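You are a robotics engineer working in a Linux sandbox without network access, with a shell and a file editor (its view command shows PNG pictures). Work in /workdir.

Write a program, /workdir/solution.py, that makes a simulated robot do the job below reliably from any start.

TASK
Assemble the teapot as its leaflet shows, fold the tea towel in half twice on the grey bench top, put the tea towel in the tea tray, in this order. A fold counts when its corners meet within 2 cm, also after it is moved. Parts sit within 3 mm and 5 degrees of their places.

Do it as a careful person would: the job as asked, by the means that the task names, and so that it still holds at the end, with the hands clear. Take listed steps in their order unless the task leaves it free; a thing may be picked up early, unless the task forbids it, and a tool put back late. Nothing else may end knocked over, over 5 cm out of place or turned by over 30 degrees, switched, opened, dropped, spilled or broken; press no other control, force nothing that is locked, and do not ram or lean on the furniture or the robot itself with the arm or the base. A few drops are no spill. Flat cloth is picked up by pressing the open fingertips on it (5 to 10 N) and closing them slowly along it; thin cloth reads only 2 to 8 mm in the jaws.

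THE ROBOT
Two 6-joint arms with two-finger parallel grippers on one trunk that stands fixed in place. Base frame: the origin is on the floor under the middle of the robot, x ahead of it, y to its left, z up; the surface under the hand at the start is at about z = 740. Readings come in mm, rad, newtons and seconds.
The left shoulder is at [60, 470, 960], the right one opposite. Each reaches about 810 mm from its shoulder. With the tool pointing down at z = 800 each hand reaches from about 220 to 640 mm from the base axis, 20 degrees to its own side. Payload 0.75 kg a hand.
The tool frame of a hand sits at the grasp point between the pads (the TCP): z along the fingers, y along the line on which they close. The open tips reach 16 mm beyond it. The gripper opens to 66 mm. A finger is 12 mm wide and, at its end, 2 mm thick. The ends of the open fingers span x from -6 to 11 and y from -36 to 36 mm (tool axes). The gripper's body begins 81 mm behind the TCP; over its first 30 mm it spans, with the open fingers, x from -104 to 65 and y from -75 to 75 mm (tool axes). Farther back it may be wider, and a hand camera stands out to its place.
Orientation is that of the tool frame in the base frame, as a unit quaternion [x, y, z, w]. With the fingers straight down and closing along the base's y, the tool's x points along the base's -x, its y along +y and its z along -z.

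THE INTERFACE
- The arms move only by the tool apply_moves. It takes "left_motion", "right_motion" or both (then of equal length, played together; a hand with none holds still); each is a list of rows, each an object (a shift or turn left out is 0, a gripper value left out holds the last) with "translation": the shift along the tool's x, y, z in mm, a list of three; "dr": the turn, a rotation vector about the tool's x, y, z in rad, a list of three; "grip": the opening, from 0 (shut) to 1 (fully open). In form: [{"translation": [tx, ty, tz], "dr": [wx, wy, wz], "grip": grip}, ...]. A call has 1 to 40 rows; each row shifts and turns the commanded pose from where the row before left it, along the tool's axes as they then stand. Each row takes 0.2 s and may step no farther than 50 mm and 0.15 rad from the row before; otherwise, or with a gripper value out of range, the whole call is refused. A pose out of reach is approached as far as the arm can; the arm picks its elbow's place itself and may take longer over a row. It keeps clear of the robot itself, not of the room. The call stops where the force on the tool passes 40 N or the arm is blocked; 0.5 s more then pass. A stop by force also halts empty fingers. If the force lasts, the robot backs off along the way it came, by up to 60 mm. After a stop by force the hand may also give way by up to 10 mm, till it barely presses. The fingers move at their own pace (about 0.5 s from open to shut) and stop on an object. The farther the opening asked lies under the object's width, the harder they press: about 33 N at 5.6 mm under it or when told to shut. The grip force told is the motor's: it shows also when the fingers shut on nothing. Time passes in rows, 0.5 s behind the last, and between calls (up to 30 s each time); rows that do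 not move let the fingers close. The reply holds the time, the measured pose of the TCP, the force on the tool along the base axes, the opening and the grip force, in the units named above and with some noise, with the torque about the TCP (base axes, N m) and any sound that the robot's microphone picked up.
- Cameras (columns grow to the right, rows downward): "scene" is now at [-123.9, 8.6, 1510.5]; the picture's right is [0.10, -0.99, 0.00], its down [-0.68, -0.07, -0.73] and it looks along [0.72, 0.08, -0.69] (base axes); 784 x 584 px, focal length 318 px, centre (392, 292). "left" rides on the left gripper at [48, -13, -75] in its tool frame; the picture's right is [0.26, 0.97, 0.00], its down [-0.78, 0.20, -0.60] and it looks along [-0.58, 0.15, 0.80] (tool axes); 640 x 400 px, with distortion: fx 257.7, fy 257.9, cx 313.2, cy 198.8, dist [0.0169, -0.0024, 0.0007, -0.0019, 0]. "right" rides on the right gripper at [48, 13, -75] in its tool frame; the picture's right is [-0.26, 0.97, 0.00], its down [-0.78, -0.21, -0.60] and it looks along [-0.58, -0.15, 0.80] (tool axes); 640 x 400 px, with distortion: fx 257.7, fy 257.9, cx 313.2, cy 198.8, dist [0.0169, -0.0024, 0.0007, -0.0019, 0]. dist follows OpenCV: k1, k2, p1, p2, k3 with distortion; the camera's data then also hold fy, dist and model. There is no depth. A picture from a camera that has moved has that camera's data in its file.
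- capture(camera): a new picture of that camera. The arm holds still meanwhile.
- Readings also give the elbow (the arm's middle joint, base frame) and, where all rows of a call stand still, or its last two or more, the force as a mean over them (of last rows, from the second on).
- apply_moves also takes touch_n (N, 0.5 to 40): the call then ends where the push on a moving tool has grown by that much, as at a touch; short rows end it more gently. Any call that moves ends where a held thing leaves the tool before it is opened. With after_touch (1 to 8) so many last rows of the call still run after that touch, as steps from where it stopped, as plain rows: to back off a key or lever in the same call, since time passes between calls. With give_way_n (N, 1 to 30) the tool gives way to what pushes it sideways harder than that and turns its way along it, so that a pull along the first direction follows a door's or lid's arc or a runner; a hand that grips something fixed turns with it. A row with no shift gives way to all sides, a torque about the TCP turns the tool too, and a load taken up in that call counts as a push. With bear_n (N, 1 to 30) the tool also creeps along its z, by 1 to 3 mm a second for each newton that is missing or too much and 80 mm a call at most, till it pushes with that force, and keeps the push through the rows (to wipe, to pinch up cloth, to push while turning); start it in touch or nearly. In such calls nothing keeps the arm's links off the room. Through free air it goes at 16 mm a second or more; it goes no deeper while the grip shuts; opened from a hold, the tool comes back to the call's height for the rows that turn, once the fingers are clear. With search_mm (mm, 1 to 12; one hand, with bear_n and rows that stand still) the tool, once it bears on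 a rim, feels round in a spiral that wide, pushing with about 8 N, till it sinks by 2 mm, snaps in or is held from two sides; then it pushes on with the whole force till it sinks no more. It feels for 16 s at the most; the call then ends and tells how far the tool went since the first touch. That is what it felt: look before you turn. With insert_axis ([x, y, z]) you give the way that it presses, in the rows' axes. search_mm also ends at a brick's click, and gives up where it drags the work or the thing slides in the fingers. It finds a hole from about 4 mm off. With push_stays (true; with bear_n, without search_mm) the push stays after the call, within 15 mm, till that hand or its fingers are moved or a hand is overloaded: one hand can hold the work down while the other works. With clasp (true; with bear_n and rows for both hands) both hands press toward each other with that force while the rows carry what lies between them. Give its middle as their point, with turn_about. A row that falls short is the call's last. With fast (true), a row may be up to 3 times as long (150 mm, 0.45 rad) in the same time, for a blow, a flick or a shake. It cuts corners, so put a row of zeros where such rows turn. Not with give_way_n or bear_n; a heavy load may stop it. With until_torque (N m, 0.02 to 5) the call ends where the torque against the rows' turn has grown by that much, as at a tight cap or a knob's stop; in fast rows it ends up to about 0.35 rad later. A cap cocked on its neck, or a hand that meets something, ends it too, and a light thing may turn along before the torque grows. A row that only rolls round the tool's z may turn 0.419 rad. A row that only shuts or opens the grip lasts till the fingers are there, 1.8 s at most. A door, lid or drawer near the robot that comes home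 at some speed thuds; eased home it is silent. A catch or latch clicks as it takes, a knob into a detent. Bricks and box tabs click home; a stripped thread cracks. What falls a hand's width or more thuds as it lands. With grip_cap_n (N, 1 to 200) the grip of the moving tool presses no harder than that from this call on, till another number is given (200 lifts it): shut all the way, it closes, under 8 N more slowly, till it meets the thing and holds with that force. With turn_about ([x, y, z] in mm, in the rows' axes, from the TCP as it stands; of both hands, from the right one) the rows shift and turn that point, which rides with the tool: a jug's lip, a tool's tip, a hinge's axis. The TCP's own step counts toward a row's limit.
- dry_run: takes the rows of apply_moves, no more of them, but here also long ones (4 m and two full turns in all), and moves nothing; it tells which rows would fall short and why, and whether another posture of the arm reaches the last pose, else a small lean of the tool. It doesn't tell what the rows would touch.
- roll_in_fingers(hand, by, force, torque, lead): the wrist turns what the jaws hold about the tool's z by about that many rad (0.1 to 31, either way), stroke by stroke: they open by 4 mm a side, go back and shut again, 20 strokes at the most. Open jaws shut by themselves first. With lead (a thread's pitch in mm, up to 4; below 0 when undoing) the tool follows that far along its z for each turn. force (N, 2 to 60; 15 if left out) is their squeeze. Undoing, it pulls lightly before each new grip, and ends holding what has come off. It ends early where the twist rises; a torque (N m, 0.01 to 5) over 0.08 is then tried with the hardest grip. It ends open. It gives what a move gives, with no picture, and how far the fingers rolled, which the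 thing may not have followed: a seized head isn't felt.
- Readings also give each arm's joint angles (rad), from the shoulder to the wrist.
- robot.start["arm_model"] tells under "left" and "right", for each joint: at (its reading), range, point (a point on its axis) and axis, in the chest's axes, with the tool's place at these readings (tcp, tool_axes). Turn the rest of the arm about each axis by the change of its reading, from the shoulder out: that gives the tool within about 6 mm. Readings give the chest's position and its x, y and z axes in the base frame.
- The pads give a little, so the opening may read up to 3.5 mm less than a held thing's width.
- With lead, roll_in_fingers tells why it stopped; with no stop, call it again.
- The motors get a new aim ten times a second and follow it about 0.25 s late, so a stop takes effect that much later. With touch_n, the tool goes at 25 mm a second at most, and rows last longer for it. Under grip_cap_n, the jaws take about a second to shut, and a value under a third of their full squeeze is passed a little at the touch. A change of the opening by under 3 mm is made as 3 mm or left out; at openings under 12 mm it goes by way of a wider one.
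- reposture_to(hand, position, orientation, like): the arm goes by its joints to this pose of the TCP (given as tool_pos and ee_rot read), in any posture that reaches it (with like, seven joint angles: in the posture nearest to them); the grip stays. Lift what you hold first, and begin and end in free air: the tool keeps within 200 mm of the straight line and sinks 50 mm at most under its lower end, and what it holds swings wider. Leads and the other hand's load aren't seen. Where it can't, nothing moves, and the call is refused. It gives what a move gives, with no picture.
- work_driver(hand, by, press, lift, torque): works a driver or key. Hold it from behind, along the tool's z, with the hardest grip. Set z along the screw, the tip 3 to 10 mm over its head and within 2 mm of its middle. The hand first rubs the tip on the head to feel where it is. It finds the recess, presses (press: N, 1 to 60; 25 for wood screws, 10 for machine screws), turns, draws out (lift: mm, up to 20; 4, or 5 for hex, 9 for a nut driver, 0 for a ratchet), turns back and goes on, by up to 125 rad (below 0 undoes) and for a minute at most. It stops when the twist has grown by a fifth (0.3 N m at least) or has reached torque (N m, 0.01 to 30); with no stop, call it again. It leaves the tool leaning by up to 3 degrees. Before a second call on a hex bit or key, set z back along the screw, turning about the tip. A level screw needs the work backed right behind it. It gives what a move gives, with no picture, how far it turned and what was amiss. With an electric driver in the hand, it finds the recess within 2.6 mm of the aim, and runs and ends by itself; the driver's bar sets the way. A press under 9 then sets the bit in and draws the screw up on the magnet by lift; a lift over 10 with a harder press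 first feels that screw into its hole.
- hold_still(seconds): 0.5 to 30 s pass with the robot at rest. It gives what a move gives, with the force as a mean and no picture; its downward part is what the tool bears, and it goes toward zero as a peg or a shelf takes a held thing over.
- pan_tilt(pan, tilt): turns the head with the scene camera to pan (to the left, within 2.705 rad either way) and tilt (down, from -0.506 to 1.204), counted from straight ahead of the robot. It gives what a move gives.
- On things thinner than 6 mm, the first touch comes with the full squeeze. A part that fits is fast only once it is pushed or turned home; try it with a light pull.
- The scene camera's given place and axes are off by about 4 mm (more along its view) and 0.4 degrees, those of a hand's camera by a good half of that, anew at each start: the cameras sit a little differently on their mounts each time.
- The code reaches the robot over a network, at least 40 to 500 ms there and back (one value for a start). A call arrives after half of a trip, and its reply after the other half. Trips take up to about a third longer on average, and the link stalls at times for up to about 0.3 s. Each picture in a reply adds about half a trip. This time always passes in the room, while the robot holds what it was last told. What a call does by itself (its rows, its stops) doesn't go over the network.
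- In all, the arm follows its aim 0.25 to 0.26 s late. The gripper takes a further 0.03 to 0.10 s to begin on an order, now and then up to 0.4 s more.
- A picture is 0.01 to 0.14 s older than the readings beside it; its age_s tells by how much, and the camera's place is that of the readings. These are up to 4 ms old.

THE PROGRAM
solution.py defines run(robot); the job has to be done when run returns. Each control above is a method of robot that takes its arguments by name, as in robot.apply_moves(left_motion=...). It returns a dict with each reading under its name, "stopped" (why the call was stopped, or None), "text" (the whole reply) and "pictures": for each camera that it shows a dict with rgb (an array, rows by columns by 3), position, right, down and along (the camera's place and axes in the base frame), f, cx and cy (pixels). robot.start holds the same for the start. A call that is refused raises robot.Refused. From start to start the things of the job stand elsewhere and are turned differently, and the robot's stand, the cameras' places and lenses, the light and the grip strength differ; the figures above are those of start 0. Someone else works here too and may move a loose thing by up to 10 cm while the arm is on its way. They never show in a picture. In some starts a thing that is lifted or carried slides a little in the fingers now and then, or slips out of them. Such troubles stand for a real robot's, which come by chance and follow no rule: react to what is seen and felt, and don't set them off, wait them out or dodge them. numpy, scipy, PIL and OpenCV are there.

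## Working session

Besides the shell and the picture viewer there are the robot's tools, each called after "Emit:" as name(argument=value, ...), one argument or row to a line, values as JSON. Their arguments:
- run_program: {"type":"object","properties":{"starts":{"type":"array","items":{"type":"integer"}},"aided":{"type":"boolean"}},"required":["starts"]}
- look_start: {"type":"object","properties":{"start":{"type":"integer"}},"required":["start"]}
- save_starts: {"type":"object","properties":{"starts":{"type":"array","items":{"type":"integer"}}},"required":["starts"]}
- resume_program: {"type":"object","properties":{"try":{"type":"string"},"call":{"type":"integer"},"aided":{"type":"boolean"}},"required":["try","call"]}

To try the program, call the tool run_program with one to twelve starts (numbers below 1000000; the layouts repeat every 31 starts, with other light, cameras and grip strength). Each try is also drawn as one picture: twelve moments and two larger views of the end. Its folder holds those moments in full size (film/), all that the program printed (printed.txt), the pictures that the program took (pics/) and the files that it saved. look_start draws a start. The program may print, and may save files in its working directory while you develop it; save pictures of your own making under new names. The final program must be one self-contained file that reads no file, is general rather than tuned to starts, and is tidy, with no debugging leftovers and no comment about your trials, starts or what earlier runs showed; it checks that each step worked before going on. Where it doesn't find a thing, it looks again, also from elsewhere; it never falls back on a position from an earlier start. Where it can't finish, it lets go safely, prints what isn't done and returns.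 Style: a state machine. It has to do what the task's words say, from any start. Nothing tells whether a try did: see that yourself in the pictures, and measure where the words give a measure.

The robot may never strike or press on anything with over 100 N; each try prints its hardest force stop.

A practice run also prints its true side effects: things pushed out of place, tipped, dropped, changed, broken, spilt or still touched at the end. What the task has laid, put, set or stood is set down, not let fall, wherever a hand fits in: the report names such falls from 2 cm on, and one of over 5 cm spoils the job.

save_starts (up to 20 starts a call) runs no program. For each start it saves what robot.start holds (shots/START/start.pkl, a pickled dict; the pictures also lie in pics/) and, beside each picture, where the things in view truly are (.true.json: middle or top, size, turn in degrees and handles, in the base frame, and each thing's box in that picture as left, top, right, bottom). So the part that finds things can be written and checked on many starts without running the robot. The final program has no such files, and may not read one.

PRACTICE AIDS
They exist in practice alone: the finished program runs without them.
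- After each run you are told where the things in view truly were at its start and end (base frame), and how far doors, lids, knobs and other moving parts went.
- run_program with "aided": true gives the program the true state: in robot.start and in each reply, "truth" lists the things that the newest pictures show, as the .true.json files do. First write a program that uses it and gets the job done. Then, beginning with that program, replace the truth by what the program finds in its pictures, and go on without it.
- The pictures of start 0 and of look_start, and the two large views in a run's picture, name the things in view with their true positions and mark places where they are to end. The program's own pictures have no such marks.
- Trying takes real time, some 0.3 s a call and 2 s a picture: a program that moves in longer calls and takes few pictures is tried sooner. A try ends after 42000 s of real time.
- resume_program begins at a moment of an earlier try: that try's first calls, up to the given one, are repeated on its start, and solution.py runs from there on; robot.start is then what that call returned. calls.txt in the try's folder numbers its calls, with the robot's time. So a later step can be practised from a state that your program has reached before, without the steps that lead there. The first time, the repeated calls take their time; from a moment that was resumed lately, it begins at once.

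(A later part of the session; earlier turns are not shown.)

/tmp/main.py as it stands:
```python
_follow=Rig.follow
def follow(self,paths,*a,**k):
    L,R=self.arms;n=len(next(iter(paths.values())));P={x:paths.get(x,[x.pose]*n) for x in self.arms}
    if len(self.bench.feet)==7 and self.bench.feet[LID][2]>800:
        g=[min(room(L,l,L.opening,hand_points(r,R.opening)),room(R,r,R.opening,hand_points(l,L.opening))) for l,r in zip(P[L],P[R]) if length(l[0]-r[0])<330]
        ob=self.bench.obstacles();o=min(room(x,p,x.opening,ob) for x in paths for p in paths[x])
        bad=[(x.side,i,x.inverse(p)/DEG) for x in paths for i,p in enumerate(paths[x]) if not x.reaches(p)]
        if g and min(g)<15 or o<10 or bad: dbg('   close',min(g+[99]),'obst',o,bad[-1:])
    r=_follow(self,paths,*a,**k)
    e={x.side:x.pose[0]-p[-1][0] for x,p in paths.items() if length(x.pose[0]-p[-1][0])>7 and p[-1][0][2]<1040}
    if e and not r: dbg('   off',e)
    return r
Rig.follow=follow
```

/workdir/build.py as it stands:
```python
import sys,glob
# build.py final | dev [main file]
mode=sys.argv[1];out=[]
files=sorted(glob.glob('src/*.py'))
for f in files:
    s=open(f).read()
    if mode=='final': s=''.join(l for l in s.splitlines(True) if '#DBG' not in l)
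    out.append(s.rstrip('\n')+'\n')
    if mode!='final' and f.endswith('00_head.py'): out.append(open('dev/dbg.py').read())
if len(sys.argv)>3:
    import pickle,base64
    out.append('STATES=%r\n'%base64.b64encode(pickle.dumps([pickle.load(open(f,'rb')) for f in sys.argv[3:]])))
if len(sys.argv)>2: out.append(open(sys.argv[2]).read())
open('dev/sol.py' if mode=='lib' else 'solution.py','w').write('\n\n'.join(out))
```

```bash
cd /workdir && cat src/30_parts.py src/60_grasp.py src/90_job.py
```

```text
# ---------------------------------------------------------------- the teapot's parts

class Part:
    """A round part, given by its section (radius, height) and recognised by outline and colour.

    creases: corners of the section that show as lines even where they are no silhouette.
    patches: circles (radius, height) on it, each with its colour against the bench.
    """

    def __init__(self, name, section, creases, patches):
        self.name, self.creases, self.patches = name, creases, patches
        self.section = np.array(section, float)
        self.radius, self.height = self.section.max(0)
        solid = np.zeros((420, 280), np.uint8)
        cv2.fillPoly(solid, [np.rint((self.section + [0, 2]) * 4).astype(np.int32)], 1)
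        self.solid = cv2.erode(solid, np.ones((3, 3))) > 0

    def hides(self, points, eye):
        """Which of the points the part hides from the eye, all in its own frame."""
        rays = unit(eye - points)
        first = np.maximum(((UP * self.height / 2 - points) * rays).sum(1) - 70, 1.2)
        spots = points[:, None] + rays[:, None] * (first[:, None] + np.arange(140))[..., None]
        return self.solid[np.clip(spots[..., 2] * 4 + 8.5, 0, 419).astype(int),
                          np.minimum(length(spots[..., :2]) * 4 + 0.5, 279).astype(int)].any(1)

    def outline(self, eye, step):
        """Points on the lines that show from the eye, and points just ahead of them on those lines."""
        far = length(eye[:2]) + 1e-6
        sides = np.roll(self.section, -1, 0) - self.section
        found = []
        for index, (r, z) in enumerate(self.section):
            (dr0, dz0), (dr, dz) = sides[index - 1], sides[index]
            if r == 0:
                continue
            angles = np.linspace(-np.pi, np.pi, int(2 * np.pi * r / step) + 4, endpoint=False)
            below, above = [b * (far * np.cos(angles) - r) > a * (eye[2] - z) for a, b in ((dr0, dz0), (dr, dz))]
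            shown = (below != above) & (dr0 * dz > dz0 * dr) | below & above & (index in self.creases)
            found += [[(r, z, angle), (r, z, angle + 0.01)] for angle in angles[shown]]
            cosine = (r + dr / dz * (eye[2] - z)) / far if dz > 0 else 1
            count = int(np.hypot(dr, dz) / step + 0.5) if abs(cosine) < 0.95 else 0
            found += [[(r + dr * t, z + dz * t, sign * np.arccos(cosine)) for t in np.add(k, (0.5, 0.6)) / count]
                      for k in range(count) for sign in (1, -1)]
        r, z, angle = np.array(found).T
        points, ahead = np.stack([r * np.cos(angle + bearing(eye)), r * np.sin(angle + bearing(eye)), z], -1)
        shown = ~self.hides(points, eye)
        return points[shown], ahead[shown]

    def swatches(self, eye):
        """Visible points on the patches, and their colours."""
        circle = np.array([direction(angle) for angle in np.arange(12) * 30 * DEG])
        points = np.concatenate([r * circle + z * UP for r, z, _ in self.patches])
        colours = np.repeat([colour for _, _, colour in self.patches], len(circle), axis=0)
        shown = ~self.hides(points, eye)
        return points[shown], colours[shown]


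BLACK, WHITE, GREEN, CREAM = (-0.87, 0.02, 0.0), (0.38, 0.02, 0.04), (-0.83, -0.22, 0.19), (0.19, 0.07, 0.26)
STEEL = -0.35, np.nan, -0.01    # It mirrors the towel, so its redness tells nothing.
BASE = Part("warmer base",
            [(0, 0), (59.9, 0), (59.9, 4.5), (58.4, 6), (45, 6), (45, 11.5), (43.5, 13), (41, 13), (41, 6), (28, 6),
             (28, 11), (26, 11), (24.6, 9.5), (24.6, 6), (0, 6)],
            [6, 7, 10, 11], [(55, 6, BLACK), (34, 6, BLACK)])
DISH = Part("candle dish", [(0, 0), (23.9, 0), (23.9, 13), (21.1, 13), (19.6, 11.5), (19.6, 4), (0, 4)],
            [2, 4, 5], [(22.5, 13, GREEN), (12, 4, GREEN)])
TEALIGHT = Part("tealight", [(0, 0), (19, 0), (18.5, 16), (0, 16)], [2], [(11, 16, WHITE)])
RING = Part("warmer ring", [(45.6, 1.5), (47, 0), (48.9, 0), (48.9, 45), (47.1, 45), (45.6, 43.5)],
            [3, 5], [(49, 22, STEEL), (45.5, 30, STEEL)])
TEAPOT = Part("teapot",
              [(0, 0), (45, 0), (45, 6), (51.4, 6), (60.3, 22.9), (61.4, 39.5), (60.8, 50.6), (53.2, 67.5),
               (40, 75.4), (28.9, 80.2), (28.9, 92), (25.9, 92), (25.9, 78.2), (50, 50), (40, 10), (0, 10)],
              [9], [(47, 71.5, CREAM), (57, 60, CREAM)])
STRAINER = Part("strainer",
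                [(0, 0), (24.4, 0), (24.4, 55.7), (29, 55.7), (29, 66), (28, 67), (22.4, 67), (21, 65.5), (21, 3),
                 (0, 3)],
                [4, 7], [(24.4, 25, STEEL), (21, 50, BLACK), (29, 61, STEEL)])
LID = Part("lid",
           [(0, 0), (19, 0), (19, 8), (29.8, 8), (29.8, 10), (25.7, 14), (8.7, 14), (8.7, 28.6), (5.4, 32), (0, 32)],
           [6], [(20, 14, CREAM), (4, 32, GREEN)])
PARTS = [BASE, DISH, TEALIGHT, RING, TEAPOT, STRAINER, LID]
UPRIGHT = np.eye(3)
FALLEN = 85.3 * DEG     # the strainer's tilt when it lies on its side
GOOD_MATCH, FAIR_MATCH = 0.42, 0.27


class Sighting:
    """A part's pose as one picture shows it. screens holds the poses of parts that may hide it."""

    def __init__(self, view, part, pose, screens=None):
        self.view, self.part, self.screens = view, part, screens or {}
        self.eye, self.camera_axes = view.eye, view.axes
        self.foot, self.axes = pose
        self.merit = self.share = 0.0

    @property
    def distance(self):
        return length(self.view.eye - self.foot)

    @property
    def middle(self):
        return self.foot + self.axes[:, 2] * self.part.height / 2

    @property
    def tilt(self):
        return np.arccos(min(self.axes[2, 2], 1))

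    def unscreened(self, points):
        shown = np.ones(len(points), bool)
        for part, (foot, axes) in self.screens.items():
            if part is not self.part:
                shown &= ~part.hides((points - foot) @ axes, (self.view.eye - foot) @ axes)
        return shown

    def lines(self):
        """The outline's points, their pixels and the normals there."""
        step = max(2 * self.distance / self.view.focal[0], self.part.radius / 12)
        outline = self.part.outline((self.view.eye - self.foot) @ self.axes, step)
        points, ahead = self.foot + np.array(outline) @ self.axes.T
        shown = self.unscreened(points)
        pixels = self.view.project(points[shown])
        return points[shown], pixels, normals_of(pixels, self.view.project(ahead[shown]))

    def search(self, reach):
        """Slide the part to where outline and colours match best, within so many pixels."""
        view = self.view
        points, pixels, normals = self.lines()
        swatches, colours = self.part.swatches((view.eye - self.foot) @ self.axes)
        swatches = self.foot + swatches @ self.axes.T
        shown = self.unscreened(swatches)
        if len(points) < 10 or not shown.any():
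            self.merit = self.share = 0.0
            return self
        shifts = np.mgrid[-reach:reach + 1, -reach:reach + 1].reshape(2, -1, 1).transpose(1, 2, 0)

        def mean_in_view(values, spots):
            clear = view.sample(view.clear, spots)
            return (values * clear).mean(1) / np.maximum(clear.mean(1), 0.45)

        match = view.sample(view.grain, pixels + shifts) * (normals @ [1, -1j]) ** 2
        spots = view.project(swatches[shown]) + shifts
        spread = [0.7, 0.22, 0.22] if view.arm else [0.4, 0.13, 0.13]
        misfit = length(np.nan_to_num(view.sample(view.colour, spots) - colours[shown]) / spread)
        merit = mean_in_view(match.real, pixels + shifts) * np.sqrt(mean_in_view(1 / (1 + misfit ** 2), spots))
        best = merit.argmax()
        self.merit, self.share = merit[best], view.sample(view.clear, pixels + shifts[best]).mean()
        if self.merit > 0 and reach:
            middle = points.mean(0)
            self.foot = self.foot + view.cast(view.project(middle) + shifts[best], middle[2]) - middle
        return self

    def refine(self, rise=0.3, tip=0.2 * DEG):
        """Fit the outline to the edges. rise and tip: how far height and tilt may be off."""
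        view = self.view
        stiffness = np.diag(1 / np.array([20, 20, rise, tip, tip]) ** 2)
        total = np.zeros(5)
        for reach in (4, 3, 3, 2, 2) if self.distance < 300 else (3, 2, 2, 2):
            points, pixels, normals = self.lines()
            clear = view.sample(view.clear, pixels)
            if clear.sum() < 10:
                break
            gaps, weights = view.nearest_edges(pixels, normals, reach)
            weights *= clear * 10 / clear.sum() / (1 + (3 * gaps / reach) ** 2)
            pivot = self.middle
            motions = [*np.eye(3), *(np.cross(axis, points - pivot) for axis in self.axes.T[:2])]
            slopes = np.array([((view.project(points + motion / 1000) - pixels) * normals).sum(1) * 1000
                               for motion in motions])
            step = np.linalg.solve(slopes * weights @ slopes.T + stiffness, slopes * weights @ gaps - stiffness @ total)
            total += step
            turn = rot(self.axes[:, :2] @ step[3:])
            self.foot, self.axes = pivot + step[:3] + turn @ (self.foot - pivot), turn @ self.axes
        return self.search(0)

    def crispness(self):
        """The merit, weighed by how exactly the outline lies on edges."""
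        _, pixels, normals = self.lines()
        clear = self.view.sample(self.view.clear, pixels)
        if clear.sum() < 10:
            return 0.0
        gaps, weights = self.view.nearest_edges(pixels, normals, 2)
        return self.merit * (weights / (1 + (2 * gaps) ** 2))[clear].mean()


def likeliest(view, part, guesses, reach, stray, screens=None):
    """The best sighting that grows out of these (pose, odds); stray is how far it may move from its guess."""
    def score(pose, odds):
        seen = Sighting(view, part, pose, screens).search(reach).refine(0.6, 0.5 * DEG)
        return (seen.crispness() + 0.04) * odds / (1 + (length(seen.foot - pose[0]) / stray) ** 2), seen

    scores = [score(*guess) for guess in guesses]
    dbg("likeliest", [round(100 * s[0]) for s in scores])  #DBG
    return max(scores, key=lambda scored: scored[0])[1]


def as_held(view, part, hold, slides, swings):
    """The part in the fingers, which may have slid by so many mm or swung by so many degrees from its hold."""
    tips, axes = tips_of(view.tool), view.tool[1]
    guesses = []
    for slide, swing in product((0, *slides), (0, *swings)):
        swung = axes @ rot_y(swing * DEG)
        pose = tips + swung @ (hold[0] - FINGERTIP) - slide * UP, swung @ hold[1]
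        guesses.append((pose, (0.7 if slide else 1) * (0.6 if swing else 1)))
    return likeliest(view, part, guesses, 5, 3.0)


def fallen_poses(middle, count):
    """The strainer lying on its side over a point, in so many directions."""
    turns = [rot_z(2 * np.pi * k / count) @ rot_y(FALLEN) for k in range(count)]
    return [(middle + 27 * UP - STRAINER.height / 2 * axes[:, 2], axes) for axes in turns]
# ---------------------------------------------------------------- holding the parts

# tips: height of the fingertips' lower corners on the part; aside: their distance from its axis;
# width: what they close on; gap: their opening beforehand; squeeze: their force in N;
# seat: height of its foot in the finished teapot; depth: how far it sinks in there; socket: the part that takes it.
Fit = namedtuple("Fit", "tips aside width gap squeeze seat depth socket")
FITS = {DISH: Fit(2.0, 0, 48.0, 64, 25, 6.0, 5, BASE),
        TEALIGHT: Fit(4.0, 0, 38.0, 54, 20, 10.0, 9, DISH),
        RING: Fit(27.0, 47.3, 3.4, 26, 25, 6.0, 7, BASE),
        TEAPOT: Fit(81.0, 0, 57.8, 66, 200, 45.0, 6, RING),
        STRAINER: Fit(53.0, 0, 58.0, 66, 20, 82.0, 55, TEAPOT),
        LID: Fit(16.0, 0, 17.4, 40, 20, 141.0, 8, STRAINER)}
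LEANS = np.array([*range(0, 51, 5), 53, 56, 59, 62]) * DEG


def grasp_pose(arm, part, foot, axes):
    fit = FITS[part]
    return tips_at(foot + (fit.tips + 6 * abs(axes[2, 0])) * UP + arm.sign * fit.aside * axes[:, 1], axes)


def collar_grasp(pose, axes):
    """The hand's pose with its jaws round the collar of the strainer, whichever way that lies."""
    return tips_at(pose[0] + 61 * pose[1][:, 2] + 9 * axes[:, 2], axes)


def on_edge(spot, axes):
    """The pose of the tilted strainer with the edge of its foot on a spot."""
    return spot + STRAINER.section[1, 0] * length(axes[:2, 2]) * UP, axes


def vantage(pose):
    """The pose from which the hand's camera sees well what the hand would hold at the given pose."""
    point, axes = pose
    return point + at_height(-45 * axes[:, 2], 50) + 20 * unit(at_height(axes[:, 0], 0)), axes


def hold_cost(arm, part, pose, obstacles):
    """How awkward it is to hold a part in this pose; infinite if it will not do."""
    poses = pose, vantage(pose), raised(pose, FITS[part].depth + 20)
    body, fingers = (pose[0][2] - BENCH + (boxes * pose[1][2]).min(1).sum(1).min()
                     for boxes in (BODY_BOXES, hand_boxes(FITS[part].gap)))
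    if body < 5 or fingers < -2 or not all(arm.reaches(each, margin=0.5) for each in poses):
        return np.inf
    gap = min(room(arm, each, FITS[part].gap, obstacles) for each in poses[:2])
    return 3 * max(20 - gap, 0) + 60 * (not all(map(arm.reaches, poses))) if gap > 4 else np.inf


def best_hold(arm, part, foot, lean, obstacles, headings=None, favourite=None):
    """The cost of the handiest hold on an upright part at a place, and its tool axes."""
    straight = bearing(foot - arm.shoulder) if favourite is None else favourite
    best = np.inf, None
    for heading in straight + np.arange(-135, 136, 15) * DEG if headings is None else headings:
        pose = grasp_pose(arm, part, foot, tool_axes(heading, lean))
        cost = (abs(lean) + 0.2 * abs(wrap(heading - straight))) / DEG + hold_cost(arm, part, pose, obstacles)
        if cost < best[0]:
            best = cost, pose[1]
    return best
# ---------------------------------------------------------------- the job

class Job:
    """The state machine. Each state does one step, checks it and returns the next state."""

    STEPS = "assemble the teapot", "fold the tea towel", "fold it again", "put it in the tea tray"
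    TRIES = 8           # so many failures without progress end the job
    PATIENCE = 60       # and so do so many states

    def __init__(self, robot):
        self.worker = worker = Worker(robot)
        self.assembly = Assembly(worker)
        self.first_fold, self.second_fold, self.tow = FirstFold(worker), SecondFold(worker), Tow(worker)
        self.towel = self.goal = None
        self.to_do = list(self.STEPS)
        self.failures = self.slides = self.idle = 0
        self.on_failure = self.survey

    def run(self):
        state = self.survey
        while state:
            dbg("STATE", state.__name__); dbg_job(self, state)  #DBG
            self.idle += 1
            if self.idle > self.PATIENCE:
                state = self.give_up
            try:
                state = state()
            except Exception as failure:    # A refused call or a fit that breaks down is a failed step too.
                print(f"{state.__name__}: {failure}")
                dbg("FAILED", failure, "" if isinstance(failure, StepFailed) else __import__("traceback").format_exc())  #DBG
                state = None if state == self.give_up else self.again(self.on_failure)
        print("Not done: " + "; ".join(self.to_do) if self.to_do else "All done.")

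    def again(self, state):
        """The state for another try, as long as tries are left."""
        self.failures += 1
        return state if self.failures < self.TRIES else self.give_up

    def note_progress(self):
        self.failures = self.slides = self.idle = 0

    def reached(self, steps_left):
        """Note that the job has got this far."""
        if steps_left < len(self.to_do):
            del self.to_do[:len(self.to_do) - steps_left]
            self.note_progress()

    def overview(self):
        return self.worker.overview(max(self.failures - 1, 0))

    def survey(self):
        self.worker.survey(self.failures % 3)
        self.note_progress()
        self.on_failure = self.look_for_parts
        return self.go_to_part

    def look_for_parts(self):
        assembly = self.assembly
        if assembly.holding():
            assembly.put_back()
        elif assembly.over_seat():
            assembly.release(assembly.seat)
            return self.check_part
        assembly.hold = None
        assembly.look_around(self.overview())
        return self.go_to_part

    def go_to_part(self):
        self.assembly.plan()
        if not self.assembly.approach():
            return self.again(self.go_to_part)
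        return self.next_part if self.assembly.check_seat() else self.pick_part

    def pick_part(self):
        self.assembly.pick()
        return self.seat_part if self.assembly.goal is None else self.hand_over

    def hand_over(self):
        self.assembly.set_down()
        return self.go_to_part

    def seat_part(self):
        for radius in (1.5, 3.0):
            self.assembly.carry()
            if self.assembly.insert(radius):
                return self.check_part
        raise StepFailed(f"the {self.assembly.part.name} does not go into its seat")

    def check_part(self):
        self.assembly.find_part(14)
        return self.next_part if self.assembly.check_seat() else self.again(self.go_to_part)

    def next_part(self):
        self.note_progress()
        if len(self.assembly.built) < len(PARTS):
            return self.go_to_part
        self.reached(3)
        self.on_failure = self.let_go_of_towel
        return self.look_at_towel

    def look_at_towel(self):
        """See what shape the towel is in and where it lies, and choose the step that follows from that."""
        scene = self.overview()
        dbg_snap(self.worker, "scene", "see")  #DBG
        with suppress(StepFailed):
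            self.assembly.find_stack(scene)
        self.towel = towel = find_towel(scene, self.worker.bench, self.towel.angle if self.towel else -np.pi / 2)
        if towel.size == FLAT:
            self.goal, near, step = self.first_fold.free_place(towel), 8, self.fold_once
        elif towel.size == STRIP:
            self.reached(2)
            self.goal, near, step = self.second_fold.place(), 18, self.take_end
        elif towel.middle[2] < TRAY_FLOOR:
            self.reached(1)
            self.goal, near, step = self.tow.place(), 25, self.put_in_tray
        elif not self.tow.is_home(towel):
            self.goal, near, step = self.tow.berth, 0, self.give_up
        else:
            self.reached(0)
            return self.check_result
        return step if towel.is_near(self.goal, near, near / 2 * DEG) or self.slides >= 4 else self.slide_towel

    def slide_towel(self):
        self.slides += 1
        self.towel = self.tow.slide(self.towel, self.goal)
        return self.look_at_towel

    def fold_once(self):
        self.towel = self.first_fold.run(self.towel)
        return self.look_at_towel

    def take_end(self):
        self.second_fold.take(self.towel)
        return self.fold_again

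    def fold_again(self):
        self.towel = self.second_fold.lay()
        return self.look_at_towel

    def put_in_tray(self):
        self.towel = self.tow.run(self.towel)
        return self.look_at_towel

    def check_result(self):
        """See that the folds have come through the move, and that the teapot still stands complete."""
        flaws = ["fold the tea towel so that its corners meet"] if self.towel.splay > 20 else []
        self.to_do, self.on_failure = [self.STEPS[0], *flaws], self.check_result
        self.assembly.check_complete(self.overview())
        self.to_do = flaws

    def let_go_of_towel(self):
        self.slides = 0
        self.tow.let_go()
        return self.look_at_towel

    def give_up(self):
        if self.assembly.holding():
            self.assembly.put_back()
        if self.towel:
            self.tow.let_go()
        self.worker.park(*self.worker.arms)


def run(robot):
    return dbg_run(robot)  #DBG
    Job(robot).run()
```

```bash
cd /workdir && ls runs/106_start1053 runs/106_start1053/pics | head -150; sed -n 250,300p runs/106_start1053/calls.txt | cut -c1-260; cat dev/seat_t.py; cat dev/mk.sh
```

```text
runs/106_start1053:
calls.txt
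film
film.png
pics
printed.txt
solution.py

runs/106_start1053/pics:
000_left.json
000_left.png
000_right.json
000_right.png
000_scene.json
000_scene.png
005_scene.json
005_scene.png
008_left.json
008_left.png
010_left.json
010_left.png
013_left.json
013_left.png
015_left.json
015_left.png
018_left.json
018_left.png
020_left.json
020_left.png
025_right.json
025_right.png
027_right.json
027_right.png
030_right.json
030_right.png
032_right.json
032_right.png
035_right.json
035_right.png
037_right.json
037_right.png
122_right.json
122_right.png
133_right.json
133_right.png
135_right.json
135_right.png
146_left.json
146_left.png
158_left.json
158_left.png
160_left.json
160_left.png
162_left.json
162_left.png
173_left.json
173_left.png
178_right.json
178_right.png
186_right.json
186_right.png
188_right.json
188_right.png
198_left.json
198_left.png
207_left.json
207_left.png
209_left.json
209_left.png
211_left.json
211_left.png
223_left.json
223_left.png
226_left.json
226_left.png
240_left.json
240_left.png
242_left.json
242_left.png
244_left.json
244_left.png
256_left.json
256_left.png
259_left.json
259_left.png
267_left.json
267_left.png
269_left.json
269_left.png
271_left.json
271_left.png
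280_left.json
280_left.png
283_left.json
283_left.png
297_left.json
297_left.png
299_left.json
299_left.png
301_left.json
301_left.png
309_left.json
309_left.png
317_left.json
317_left.png
321_right.json
321_right.png
336_right.json
336_right.png
338_right.json
338_right.png
348_left.json
348_left.png
360_left.json
360_left.png
362_left.json
362_left.png
364_left.json
364_left.png
368_left.json
368_left.png
377_scene.json
377_scene.png
380_left.json
380_left.png
391_left.json
391_left.png
393_left.json
393_left.png
395_left.json
395_left.png
406_left.json
406_left.png
409_left.json
409_left.png
421_left.json
421_left.png
425_left.json
425_left.png
439_left.json
439_left.png
442_left.json
442_left.png
456_left.json
456_left.png
250 482.4 s apply_moves
251 483.9 s apply_moves
252 486.0 s apply_moves
253 487.4 s apply_moves
254 488.7 s apply_moves
255 490.1 s apply_moves
256 492.1 s apply_moves
257 493.9 s apply_moves
258 493.9 s capture
259 499.6 s apply_moves
260 499.6 s capture
261 502.1 s apply_moves
262 502.2 s capture
263 504.3 s apply_moves
264 505.6 s apply_moves
265 506.9 s apply_moves
266 508.3 s apply_moves
267 509.6 s apply_moves
268 512.0 s apply_moves
269 517.5 s apply_moves
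270 517.6 s capture
271 520.4 s apply_moves
272 523.0 s apply_moves
273 524.4 s apply_moves
274 526.5 s apply_moves
275 527.5 s apply_moves
276 529.0 s apply_moves
277 529.1 s capture
278 534.0 s apply_moves
279 535.0 s apply_moves
280 539.6 s apply_moves
281 539.6 s capture
282 541.3 s apply_moves
283 543.5 s apply_moves
284 545.2 s apply_moves
285 546.5 s apply_moves
286 547.9 s apply_moves
287 549.2 s apply_moves
288 551.6 s apply_moves
289 552.9 s apply_moves
290 554.3 s apply_moves
291 555.6 s apply_moves
292 557.0 s apply_moves
293 559.2 s apply_moves
294 561.0 s apply_moves
295 561.0 s capture
296 569.6 s apply_moves
297 569.7 s capture
298 572.0 s apply_moves
299 573.5 s apply_moves
300 575.7 s apply_moves
from fit_t import *
def sharp(s):
    pts,u,n=s.lines();c=s.view.sample(s.view.clear,u);g,w=s.view.nearest_edges(u,n,2);return (w/(1+(g/.5)**2))[c].mean()
ims=[]
for run,e,v,tag,p,poses,tilt in cases(sys.argv[1:]):
    if tag!='SEATED': continue
    f=FITS[p];seat=at_height(poses[f.socket][0],740+f.seat);R=[]
    ang={DISH:6.5,TEALIGHT:13,RING:4.4,TEAPOT:4,STRAINER:3,LID:10}[p]*DEG
    for k in range(9):
        ax=rot(direction(k*np.pi/4)*ang) if k else UPRIGHT
        s=Sighting(v,p,(seat+UP*(min(f.depth,9)/2 if k else 0),ax),poses).search(10).refine(.7,.5*DEG);R.append((sharp(s),s))
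    b=max(R,key=lambda r:r[0])[1];ims.append(crop(b,f"{run[4:]}:{e['n']} {tilt}",300))
    print(run[9:],e['n'],key(p),tilt,[round(100*r[0]) for r in R],[round(100*r[1].merit) for r in R],R[0][1].foot-seat)
sheet(ims,5)
# mk.sh "python settings" [states]
(cat dev/guard.py; echo "$1") > /tmp/main.py; shift; python build.py dev /tmp/main.py "$@"
python solution.py
```

```bash
cd /workdir && python dev/mont.py /tmp/m.png 2 1.4 0 runs/106_start1053/pics/301_left.png runs/106_start1053/pics/309_left.png runs/106_start1053/pics/317_left.png runs/106_start1053/pics/360_left.png; cat dev/fit_t.py; cat dev/guard.py | head -80; cat src/20_view.py; cat runs/106_start1053/printed.txt
```

```text
from vw import *
import re
C=pickle.load(open('/tmp/truecal.pkl','rb'));key=lambda p:p.name.split()[-1]
def cases(runs):
    for run in runs:
        L={}
        for l in open(f'/workdir/runs/{run}/log.txt'):
            m=re.match(r'\[(\d+) \d+\] (seen|hold|SEATED) ([a-z ]+) ',l)
            if m: L[int(m[1])]=(m[2],[p for p in PARTS if p.name==m[3]][0])
        for e in load(run):
            if e['n'] not in L: continue
            if (run,e['side']) in C: e['offset'],e['shoulder']=C[run,e['side']]
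            v=mk(e);tag,p=L[e['n']];T={p:e['truth'][key(p)] for p in PARTS}
            poses={p:(at_height(t['centre'],(sum(t['foot_top_z'])+t['centre'][2])/3-p.height/2),UPRIGHT) for p,t in T.items()}
            yield run,e,v,tag,p,poses,T[p]['tilt']
def crop(s,txt,size=300,dots=True):
    u=s.lines()[1];u=u[s.view.sample(s.view.clear,u)];c=(u.max(0)+u.min(0))/2;k=size/(np.ptp(u,axis=0).max()*1.2);h=size/2
    im=cv2.warpAffine((255*(s.view.rgb[...,::-1]/255)**.6).astype('u1'),np.array([[-k,0,h+k*c[0]],[0,-k,h+k*c[1]]]),(size,size),flags=cv2.INTER_CUBIC)
    for q in u[:len(u)*dots]: cv2.circle(im,tuple(np.rint(h-k*(q-c)).astype(int).tolist()),1,(255,0,255),-1)
    cv2.putText(im,txt,(3,12),0,.45,(0,255,255));return im
if __name__=='__main__':
    ims=[]
    for run,e,v,tag,p,poses,tilt in cases(sys.argv[1:]):
        s=Sighting(v,p,(poses[p][0]+[1.5,-1,0],UPRIGHT),poses if tag!='hold' else None).search(12);f0=s.foot
        s.refine(*{'seen':(1,),'hold':(1,3*DEG),'SEATED':(3,4*DEG)}[tag])
        print(run[9:],e['n'],tag,key(p),tilt,'search',(f0-poses[p][0])[:2],'fit',s.foot-poses[p][0],round(s.tilt/DEG,1),round(s.merit,2),(s.foot-v.tool[0])@v.tool[1] if tag=='hold' else '')
        if tag!='seen': ims.append(crop(s,f"{run[9:]}:{e['n']} {tag}",256))
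    sheet(ims[:36],6)
_follow=Rig.follow
def follow(self,paths,*a,**k):
    L,R=self.arms;n=len(next(iter(paths.values())));P={x:paths.get(x,[x.pose]*n) for x in self.arms}
    if len(self.bench.feet)==7 and self.bench.feet[LID][2]>800:
        g=[min(room(L,l,L.opening,hand_points(r,R.opening)),room(R,r,R.opening,hand_points(l,L.opening))) for l,r in zip(P[L],P[R]) if length(l[0]-r[0])<330]
        ob=self.bench.obstacles();o=min(room(x,p,x.opening,ob) for x in paths for p in paths[x])
        bad=[(x.side,i,x.inverse(p)/DEG) for x in paths for i,p in enumerate(paths[x]) if not x.reaches(p)]
        if g and min(g)<15 or o<10 or bad: dbg('   close',min(g+[99]),'obst',o,bad[-1:])
    r=_follow(self,paths,*a,**k)
    e={x.side:x.pose[0]-p[-1][0] for x,p in paths.items() if length(x.pose[0]-p[-1][0])>7 and p[-1][0][2]<1040}
    if e and not r: dbg('   off',e)
    return r
Rig.follow=follow
# ---------------------------------------------------------------- pictures

# A finger's edges as the hand camera sees them, and its hull; y counts outward from its pad.
FINGER_EDGES = np.array([[[7.3, 0.0, 15.6], [1.3, -0.1, 15.5]],
                         [[-1.8, 0.2, 12.5], [-22.26, 5.91, -43.5]],
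                         [[9.44, 2.83, 13.5], [15.83, 16.83, -18.5]]])
FINGER_HULLS = [np.array([[9.3, 0, 15.6], [-0.7, 0, 15.6], [9.3, 2.5, 15.6], [-28, 7, -58], [19, 24, -35],
                          [5, 34, -62]]),
                np.array([[19, 8, -31], [21, 23, -33], [17, 34, -35], [8, 44, -46], [-25, 60, -66], [-25, 20, -66]])]


def on_fingers(points, opening):
    """Points of one finger, placed on both in the tool frame."""
    return [(points + [0, opening / 2, 0]) * [1, sign, 1] for sign in (1, -1)]


class View:
    """A picture with the pose of its camera; a hand's picture follows that arm's calibration."""

    def __init__(self, picture, arm=None, joints=None):
        self.rgb = picture["rgb"]
        self.focal = np.array([picture["f"], picture.get("fy", picture["f"])])
        self.centre = np.array([picture["cx"], picture["cy"]])
        self.distortion = np.array(picture.get("dist", np.zeros(5)), float)
        self.arm = arm
        hidden = np.pad(np.zeros(np.subtract(self.rgb.shape[:2], 2), np.uint8), 1, constant_values=1)
        if arm:
            self.joints = arm.joints if joints is None else joints
            self.follow_arm()
            for hull in FINGER_HULLS:
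                for points in on_fingers(hull, arm.opening):
                    pixels = self.lens((points - arm.mount[0]) @ arm.mount[1]).astype(np.int32)
                    cv2.fillConvexPoly(hidden, cv2.convexHull(pixels), 1)
        else:
            axes = np.column_stack([picture[key] for key in ("right", "down", "along")])
            self.given = np.array(picture["position"], float), rot(rotvec(axes))
            self.correct(np.zeros(6))
        self.clear = cv2.dilate(hidden, np.ones((9, 9))) == 0
        self.smooth = cv2.GaussianBlur(self.rgb.astype(np.float32) + 25, (0, 0), 0.7)
        self.tone = np.log(self.smooth)
        slope = cv2.Sobel(self.tone, -1, 1, 0) + 1j * cv2.Sobel(self.tone, -1, 0, 1)
        # The direction across the edges at each pixel, as a complex number with its angle doubled.
        self.grain = (slope ** 2).sum(2) / ((abs(slope) ** 2).sum(2) + 0.05)
        # Lightness, red over green and green over blue, each against the bare bench.
        self.colour = (self.tone - self.bench_tone()) @ np.float32([[1 / 3, 1, 0], [1 / 3, -1, 1], [1 / 3, 0, -1]])

    def follow_arm(self):
        point, axes = self.tool = self.arm.forward(self.joints + self.arm.offset)
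        self.eye, self.axes = point + axes @ self.arm.mount[0], axes @ self.arm.mount[1]

    def correct(self, error):
        """Shift and turn the scene camera from its given pose, along its own axes."""
        point, axes = self.given
        self.error, self.eye, self.axes = error, point + axes @ error[:3], axes @ rot(error[3:])

    def lens(self, points):
        """Pixels of points given in the camera's frame."""
        k1, k2, p1, p2, _ = self.distortion
        x, y = np.moveaxis(points[..., :2] / np.maximum(points[..., 2:], 1), -1, 0)
        r2 = np.minimum(x * x + y * y, 4)
        gain = 1 + k1 * r2 + k2 * r2 * r2 + np.clip(2 * p1 * y + 2 * p2 * x, -0.1, 0.1)
        return np.stack([x * gain + p2 * r2, y * gain + p1 * r2], -1) * self.focal + self.centre

    def project(self, points):
        return self.lens((points - self.eye) @ self.axes)

    def cast(self, pixel, z):
        """The point at height z that a pixel shows."""
        ideal = cv2.undistortPoints(((pixel - self.centre) / self.focal).reshape(1, 1, 2), np.eye(3), self.distortion)
        ray = self.axes @ np.append(ideal, 1)
        return self.eye + ray * (z - self.eye[2]) / min(ray[2], -0.05)

    def sample(self, image, pixels):
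        x, y = np.moveaxis(np.rint(pixels).astype(int), -1, 0)
        return image[np.clip(y, 0, image.shape[0] - 1), np.clip(x, 0, image.shape[1] - 1)]

    def colour_at(self, grid):
        return cv2.remap(self.colour, self.project(grid).astype(np.float32), None, cv2.INTER_LINEAR)

    def shows(self, points):
        return self.sample(self.clear, self.project(points))

    def bench_tone(self):
        pixels = self.project(np.mgrid[260:880:10, -480:560:10, BENCH:BENCH + 1].reshape(3, -1).T)
        tones = self.sample(self.tone, pixels[self.sample(self.clear, pixels)])
        grey = tones[abs(tones[:, 0] - tones[:, 1] - 0.05) < 0.2]
        return np.median(grey if len(grey) > 20 else self.tone[self.clear], axis=0)

    def nearest_edges(self, pixels, normals, reach):
        """How far along each normal the likeliest edge lies, and its weight from 0 to 1."""
        steps = np.arange(-reach - 1, reach + 1.01, 0.5)
        shades = 0
        for side in (-1, 0, 1):
            spots = (pixels + side * normals[:, ::-1] * [1, -1])[:, None] + normals[:, None] * steps[:, None]
            shades += cv2.remap(self.smooth, spots.astype(np.float32), None, cv2.INTER_CUBIC,
                                borderMode=cv2.BORDER_REPLICATE)
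        slope = length((shades[:, 2:] - shades[:, :-2]) / shades.mean(1, keepdims=True))
        before, peak, after, steps = slope[:, :-2], slope[:, 1:-1], slope[:, 2:], steps[2:-2]
        merit = np.sqrt(peak) * ((peak >= before) & (peak > after)) * np.exp(-(steps / reach) ** 2)
        best = np.arange(len(pixels)), merit.argmax(1)
        fine = 0.25 * (after - before)[best] / ((2 * peak - before - after)[best] + 1e-9)
        return steps[best[1]] + np.clip(fine, -0.5, 0.5), np.minimum(peak[best] / 0.1, 1) * (merit[best] > 0)


def normals_of(pixels, ahead):
    return unit((ahead - pixels)[:, ::-1] * [1, -1])


def calibrate_mount(arm, pictures):
    """Find where the camera sits on the hand from the fingers, which stay put in all its pictures."""
    view = View({**pictures[0], "rgb": np.mean([picture["rgb"] for picture in pictures], axis=0)}, arm)
    start, end = np.concatenate(on_fingers(FINGER_EDGES, arm.opening)).transpose(1, 0, 2)
    shares = np.linspace(0, 1, 14)[:, None, None]
    points, ahead = [(start + (end - start) * t).reshape(-1, 3) for t in (shares, shares + 0.01)]
    place, axes = arm.mount

    def mount(change):
        return place + 2 * change[:3], rot(0.25 * DEG * change[3:]) @ axes

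    def project(spots, change):
        return view.lens((spots - mount(change)[0]) @ mount(change)[1])

    change = np.zeros(6)
    for reach in (22, 10, 4, 2):
        pixels = project(points, change)
        normals = normals_of(pixels, project(ahead, change))
        gaps, weights = view.nearest_edges(pixels, normals, reach)
        weights *= ((pixels > 3) & (pixels < np.array(view.rgb.shape[1::-1]) - 4)).all(1)
        change = least_squares(
            lambda c: np.append((((project(points, c) - pixels) * normals).sum(1) - gaps) * weights, 0.3 * c),
            change, loss="soft_l1", f_scale=0.15 * reach).x
    dbg("mount", arm.side, change, np.median(abs(gaps)))  #DBG
    arm.mount = mount(change)
seat_part: the left hand has come down on something
pick_part: the lid is not in the fingers
pick_part: the lid is not in the fingers
pick_part: the lid is not in the fingers
Not done: assemble the teapot; fold the tea towel; fold it again; put it in the tea tray
```

View /tmp/m.png

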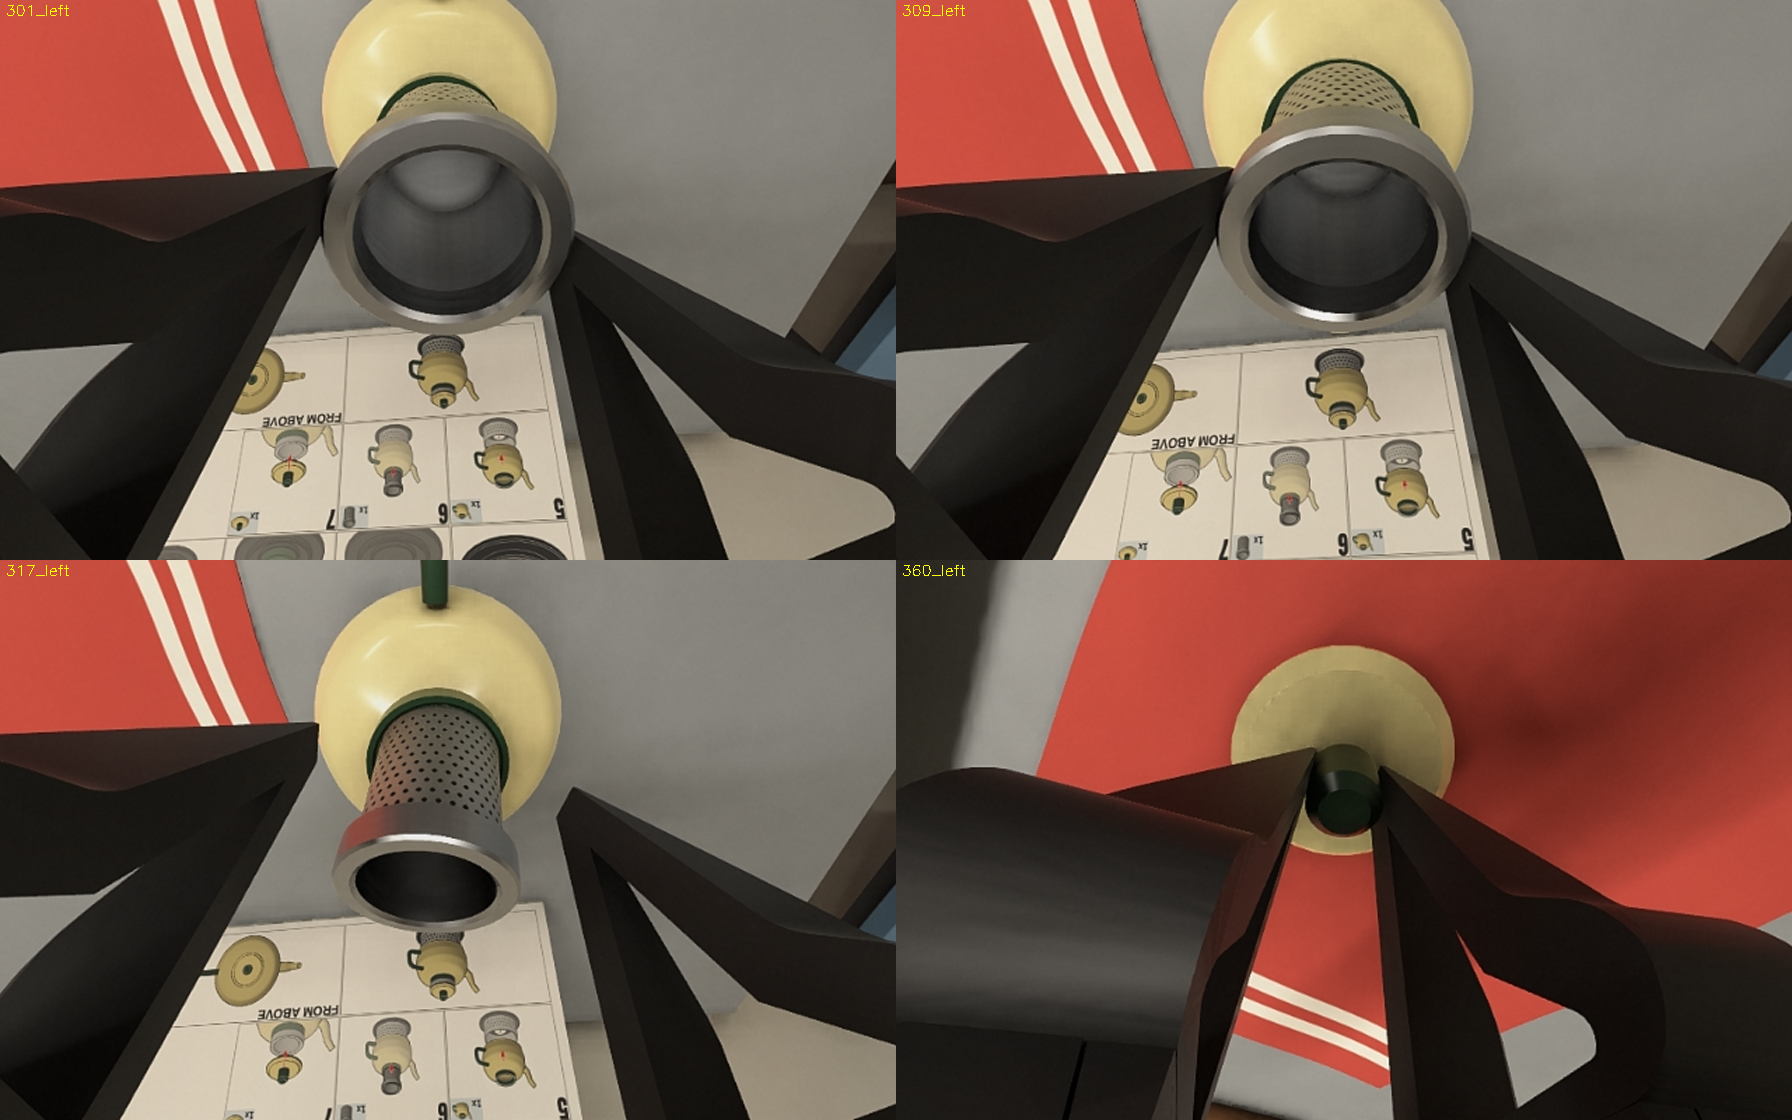

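```bash
cd /workdir && python build.py lib && cat dev/vw.py && cat runs/106_start1053/pics/309_left.json && cat src/70_worker.py && ls runs | tail -60 | tr '\n' ' ' && ls runs/*/views.pkl | wc -l
```

```text
import sys,pickle,glob;sys.path.insert(0,'/workdir/dev')
from sol import *
def load(run):
    out=[]
    with open(f'/workdir/runs/{run}/views.pkl','rb') as f:
        while True:
            try: out.append(pickle.load(f))
            except EOFError: return out
def mk(e):
    a=Arm(e['side']);a.joints=e['q'];a.opening=e['w'];a.offset=e['offset'];a.mount=e['mount'];a.stand=e.get('stand',a.stand);a.shoulder=e.get('shoulder',a.shoulder);return View(e['pic'],a)
def sheet(ims,cols,out='/tmp/m.png'):
    while len(ims)%cols: ims.append(ims[0]*0)
    cv2.imwrite(out,np.vstack([np.hstack(ims[i:i+cols]) for i in range(0,len(ims),cols)]))
if __name__=='__main__':
    ims=[]
    for a in sys.argv[3:]:
        run,ns=a.split(':')
        for e in load(run):
            if str(e['n']) in ns.split(',') or e['tag'] in ns.split(','):
                im=cv2.resize(e['pic']['rgb'][::-1,::-1,::-1],None,fx=float(sys.argv[2]),fy=float(sys.argv[2]),interpolation=cv2.INTER_AREA);cv2.putText(im,f"{run[9:]}:{e['n']}",(5,15),0,.5,(0,255,255));ims.append(im)
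    sheet(ims,int(sys.argv[1]))
{"position": [399.6, 321.3, 1015.5], "right": [0.1439, 0.9891, 0.0312], "down": [0.7524, -0.1299, 0.6458], "along": [0.6428, -0.0695, -0.7628], "f": 257.7, "cx": 313.2, "cy": 198.8, "fy": 257.9, "dist": [0.0169, -0.0024, 0.0007, -0.0019, 0], "model": "radial", "age_s": 0.032}# ---------------------------------------------------------------- looking and getting about

class Worker(Rig):
    """The robot with its cameras and what it knows of the bench."""

    def __init__(self, robot):
        super().__init__(robot)
        self.bench = Bench()
        self.scene_error = np.zeros(6)
        self.first_scene = None

    def nearer_arm(self, point):
        return min(self.arms, key=lambda arm: length(arm.shoulder - point))

    def picture(self, camera):
        return self.robot.capture(camera=camera)["pictures"][camera]

    def hand_view(self, arm):
        return dbg_view(self.picture(arm.side), arm)  #DBG
        return View(self.picture(arm.side), arm)

    def overview(self, attempt=0):
        """The bench in the scene camera, with the hands out of the way and the head turned anew at each attempt."""
        self.park(*self.arms)
        self.robot.pan_tilt(pan=(0.05, 0.35, -0.15)[attempt % 3], tilt=0.88)
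        view = View(self.picture("scene"))
        view.correct(self.scene_error)
        self.bench.read_flat_things(view)
        return view

    def travel(self, arm, goal, part=None, load=None, step=35.0):
        others = [hand_points(other.pose, other.opening) for other in self.arms if other is not arm]
        self.follow({arm: route(arm, goal, np.concatenate([self.bench.obstacles(part), *others]), load, step)})

    def park(self, *arms):
        """Take the hands up, back toward their shoulders, and aside."""
        ways = {}
        for arm in arms:
            if not arm.parked:
                point = arm.pose[0]
                out = at_height(point - arm.shoulder, 0)
                high = at_height(arm.shoulder + unit(out) * min(length(out), 430), max(point[2], 1030))
                ways[arm] = [raised(arm.pose, np.clip(1000 - point[2], 0, 120)),
                             *((spot, arm.facing(spot)) for spot in (high, arm.rest))]
        if ways:
            self.together(*in_step(ways), step=40)

    def survey_pictures(self, arm, targets, swing):
        """Pictures of each target from two sides, with the joint angles at which they were taken."""
        shots = []
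        for index, target in enumerate(targets):
            for side, best in ((1, 25), (-1, 50))[::(-1) ** index]:
                heading = bearing(target - arm.shoulder) + side * swing
                for slant in sorted(range(10, 70, 5), key=lambda slant: abs(slant - best - 1)):
                    axes = tool_axes(heading, min(slant - 25, 25) * DEG)
                    eye = at_height(target, 1010) - direction(heading) * (1010 - target[2]) * np.tan(slant * DEG)
                    pose = eye - axes @ arm.mount[0], axes
                    ahead = (eye - arm.shoulder) @ direction(bearing(target - arm.shoulder))
                    if ahead > 160 and arm.reaches(pose) and room(arm, pose, MAX_OPENING, self.bench.obstacles()) > 40:
                        self.travel(arm, pose)
                        shots.append((self.picture(arm.side), arm.joints))
                        break
        self.park(arm)
        return shots

    def feel_bench(self, arm):
        """Touch down lightly at spots far apart; returns the joint angles and the height at each."""
        obstacles = self.bench.obstacles()
        poses = [tips_at(spot, arm.facing(spot)) for spot in self.bench.open_spots(60)]
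        poses = [pose for pose in poses if arm.reaches(raised(pose, 60)) and arm.reaches(pose)
                 and room(arm, pose, MAX_OPENING, obstacles) > 20]
        touches, visited = [], [arm.shoulder * [1, 2, 1]]
        for _ in range(min(4, len(poses))):
            pose = max(poses, key=lambda pose: length(pose[0] - visited).min())
            self.travel(arm, raised(pose, 30))
            self.move(arm, raised(pose, 5), step=5)
            self.press([arm], 8)
            dbg("touch", arm.side, tips_of(pose), tips_of(arm.pose) - tips_of(pose), arm.force)  #DBG
            touches.append((arm, arm.joints, tips_of(pose)[2]))
            visited.append(pose[0])
            self.move(arm, raised(pose, 30), step=10)
        self.park(arm)
        return touches

    def survey(self, attempt):
        """Find everything, and calibrate both arms on the parts."""
        self.grip(self.arms, MAX_OPENING)
        bench, scene = self.bench, self.overview(attempt)
        if any(outline is None for outline in (bench.towel, bench.tray, bench.leaflet)):
            raise StepFailed("the tea towel, the tea tray or the leaflet is not to be seen")
        found = [bench.scan(scene, part) for part in PARTS]
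        missing = [s.part.name for s in found if s.merit < GOOD_MATCH]
        if missing:
            raise StepFailed("not to be seen: " + ", ".join(missing))
        bench.feet = {s.part: s.foot for s in found}
        bench.handle = handle_bearing(scene, bench.feet[TEAPOT])
        views = []
        for arm in self.arms:
            targets = sorted(bench.feet.values(), key=lambda foot: length(foot - arm.shoulder))[:3 + attempt]
            shots = self.survey_pictures(arm, targets, (35 - 20 * attempt) * DEG)
            if len(shots) < 3:
                raise StepFailed(f"too few places for the {arm.side} hand to look from")
            calibrate_mount(arm, [picture for picture, _ in shots])
            views += [View(picture, arm, joints) for picture, joints in shots]
        calibration = Calibration(self.arms, scene, found)
        calibration.add_views(views)
        for arm in self.arms:
            calibration.touches += self.feel_bench(arm)
        calibration.adjust()
        dbg("cal", [(a.offset / DEG, a.shoulder - a.given_shoulder, rotvec(a.stand) / DEG) for a in self.arms], np.array([tips_of(a.forward(q + a.offset))[2] - z for a, q, z in calibration.touches]))  #DBG
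        bench.feet, self.scene_error, self.first_scene = calibration.feet, scene.error, scene
        bench.read_flat_things(scene)
        dbg("handle", bench.handle / DEG - 360, [(p.name, f[:2]) for p, f in bench.feet.items()])  #DBG


096_start335 097_start1024 097_start1025 097_start1026 097_start1027 097_start1028 097_start1029 097_start1030 097_start1031 097_start1032 097_start1033 097_start1034 097_start1035 098_start1024 098_start1027 098_start1029 098_start1031 098_start1032 098_start1033 099_start1036 099_start1037 099_start1038 099_start1039 099_start1040 099_start1041 099_start1042 099_start1043 099_start1044 099_start1045 099_start1046 099_start1047 100_start1042 101_start1042 102_start1042 103_start1041 104_start1041 105_start1001 105_start1007 105_start1008 105_start1012 105_start1015 105_start1027 105_start1030 105_start1041 105_start1042 105_start1044 105_start302 105_start308 106_start1048 106_start1049 106_start1050 106_start1051 106_start1052 106_start1053 106_start1054 106_start1055 106_start1056 106_start1057 106_start1058 106_start1059 192
```

```bash
cd /workdir && sh dev/mk.sh "" && wc -l solution.py && df -h /workdir | tail -1
```

```text
2449 solution.py
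/dev/vda        252G   18G   64G  22% /
```

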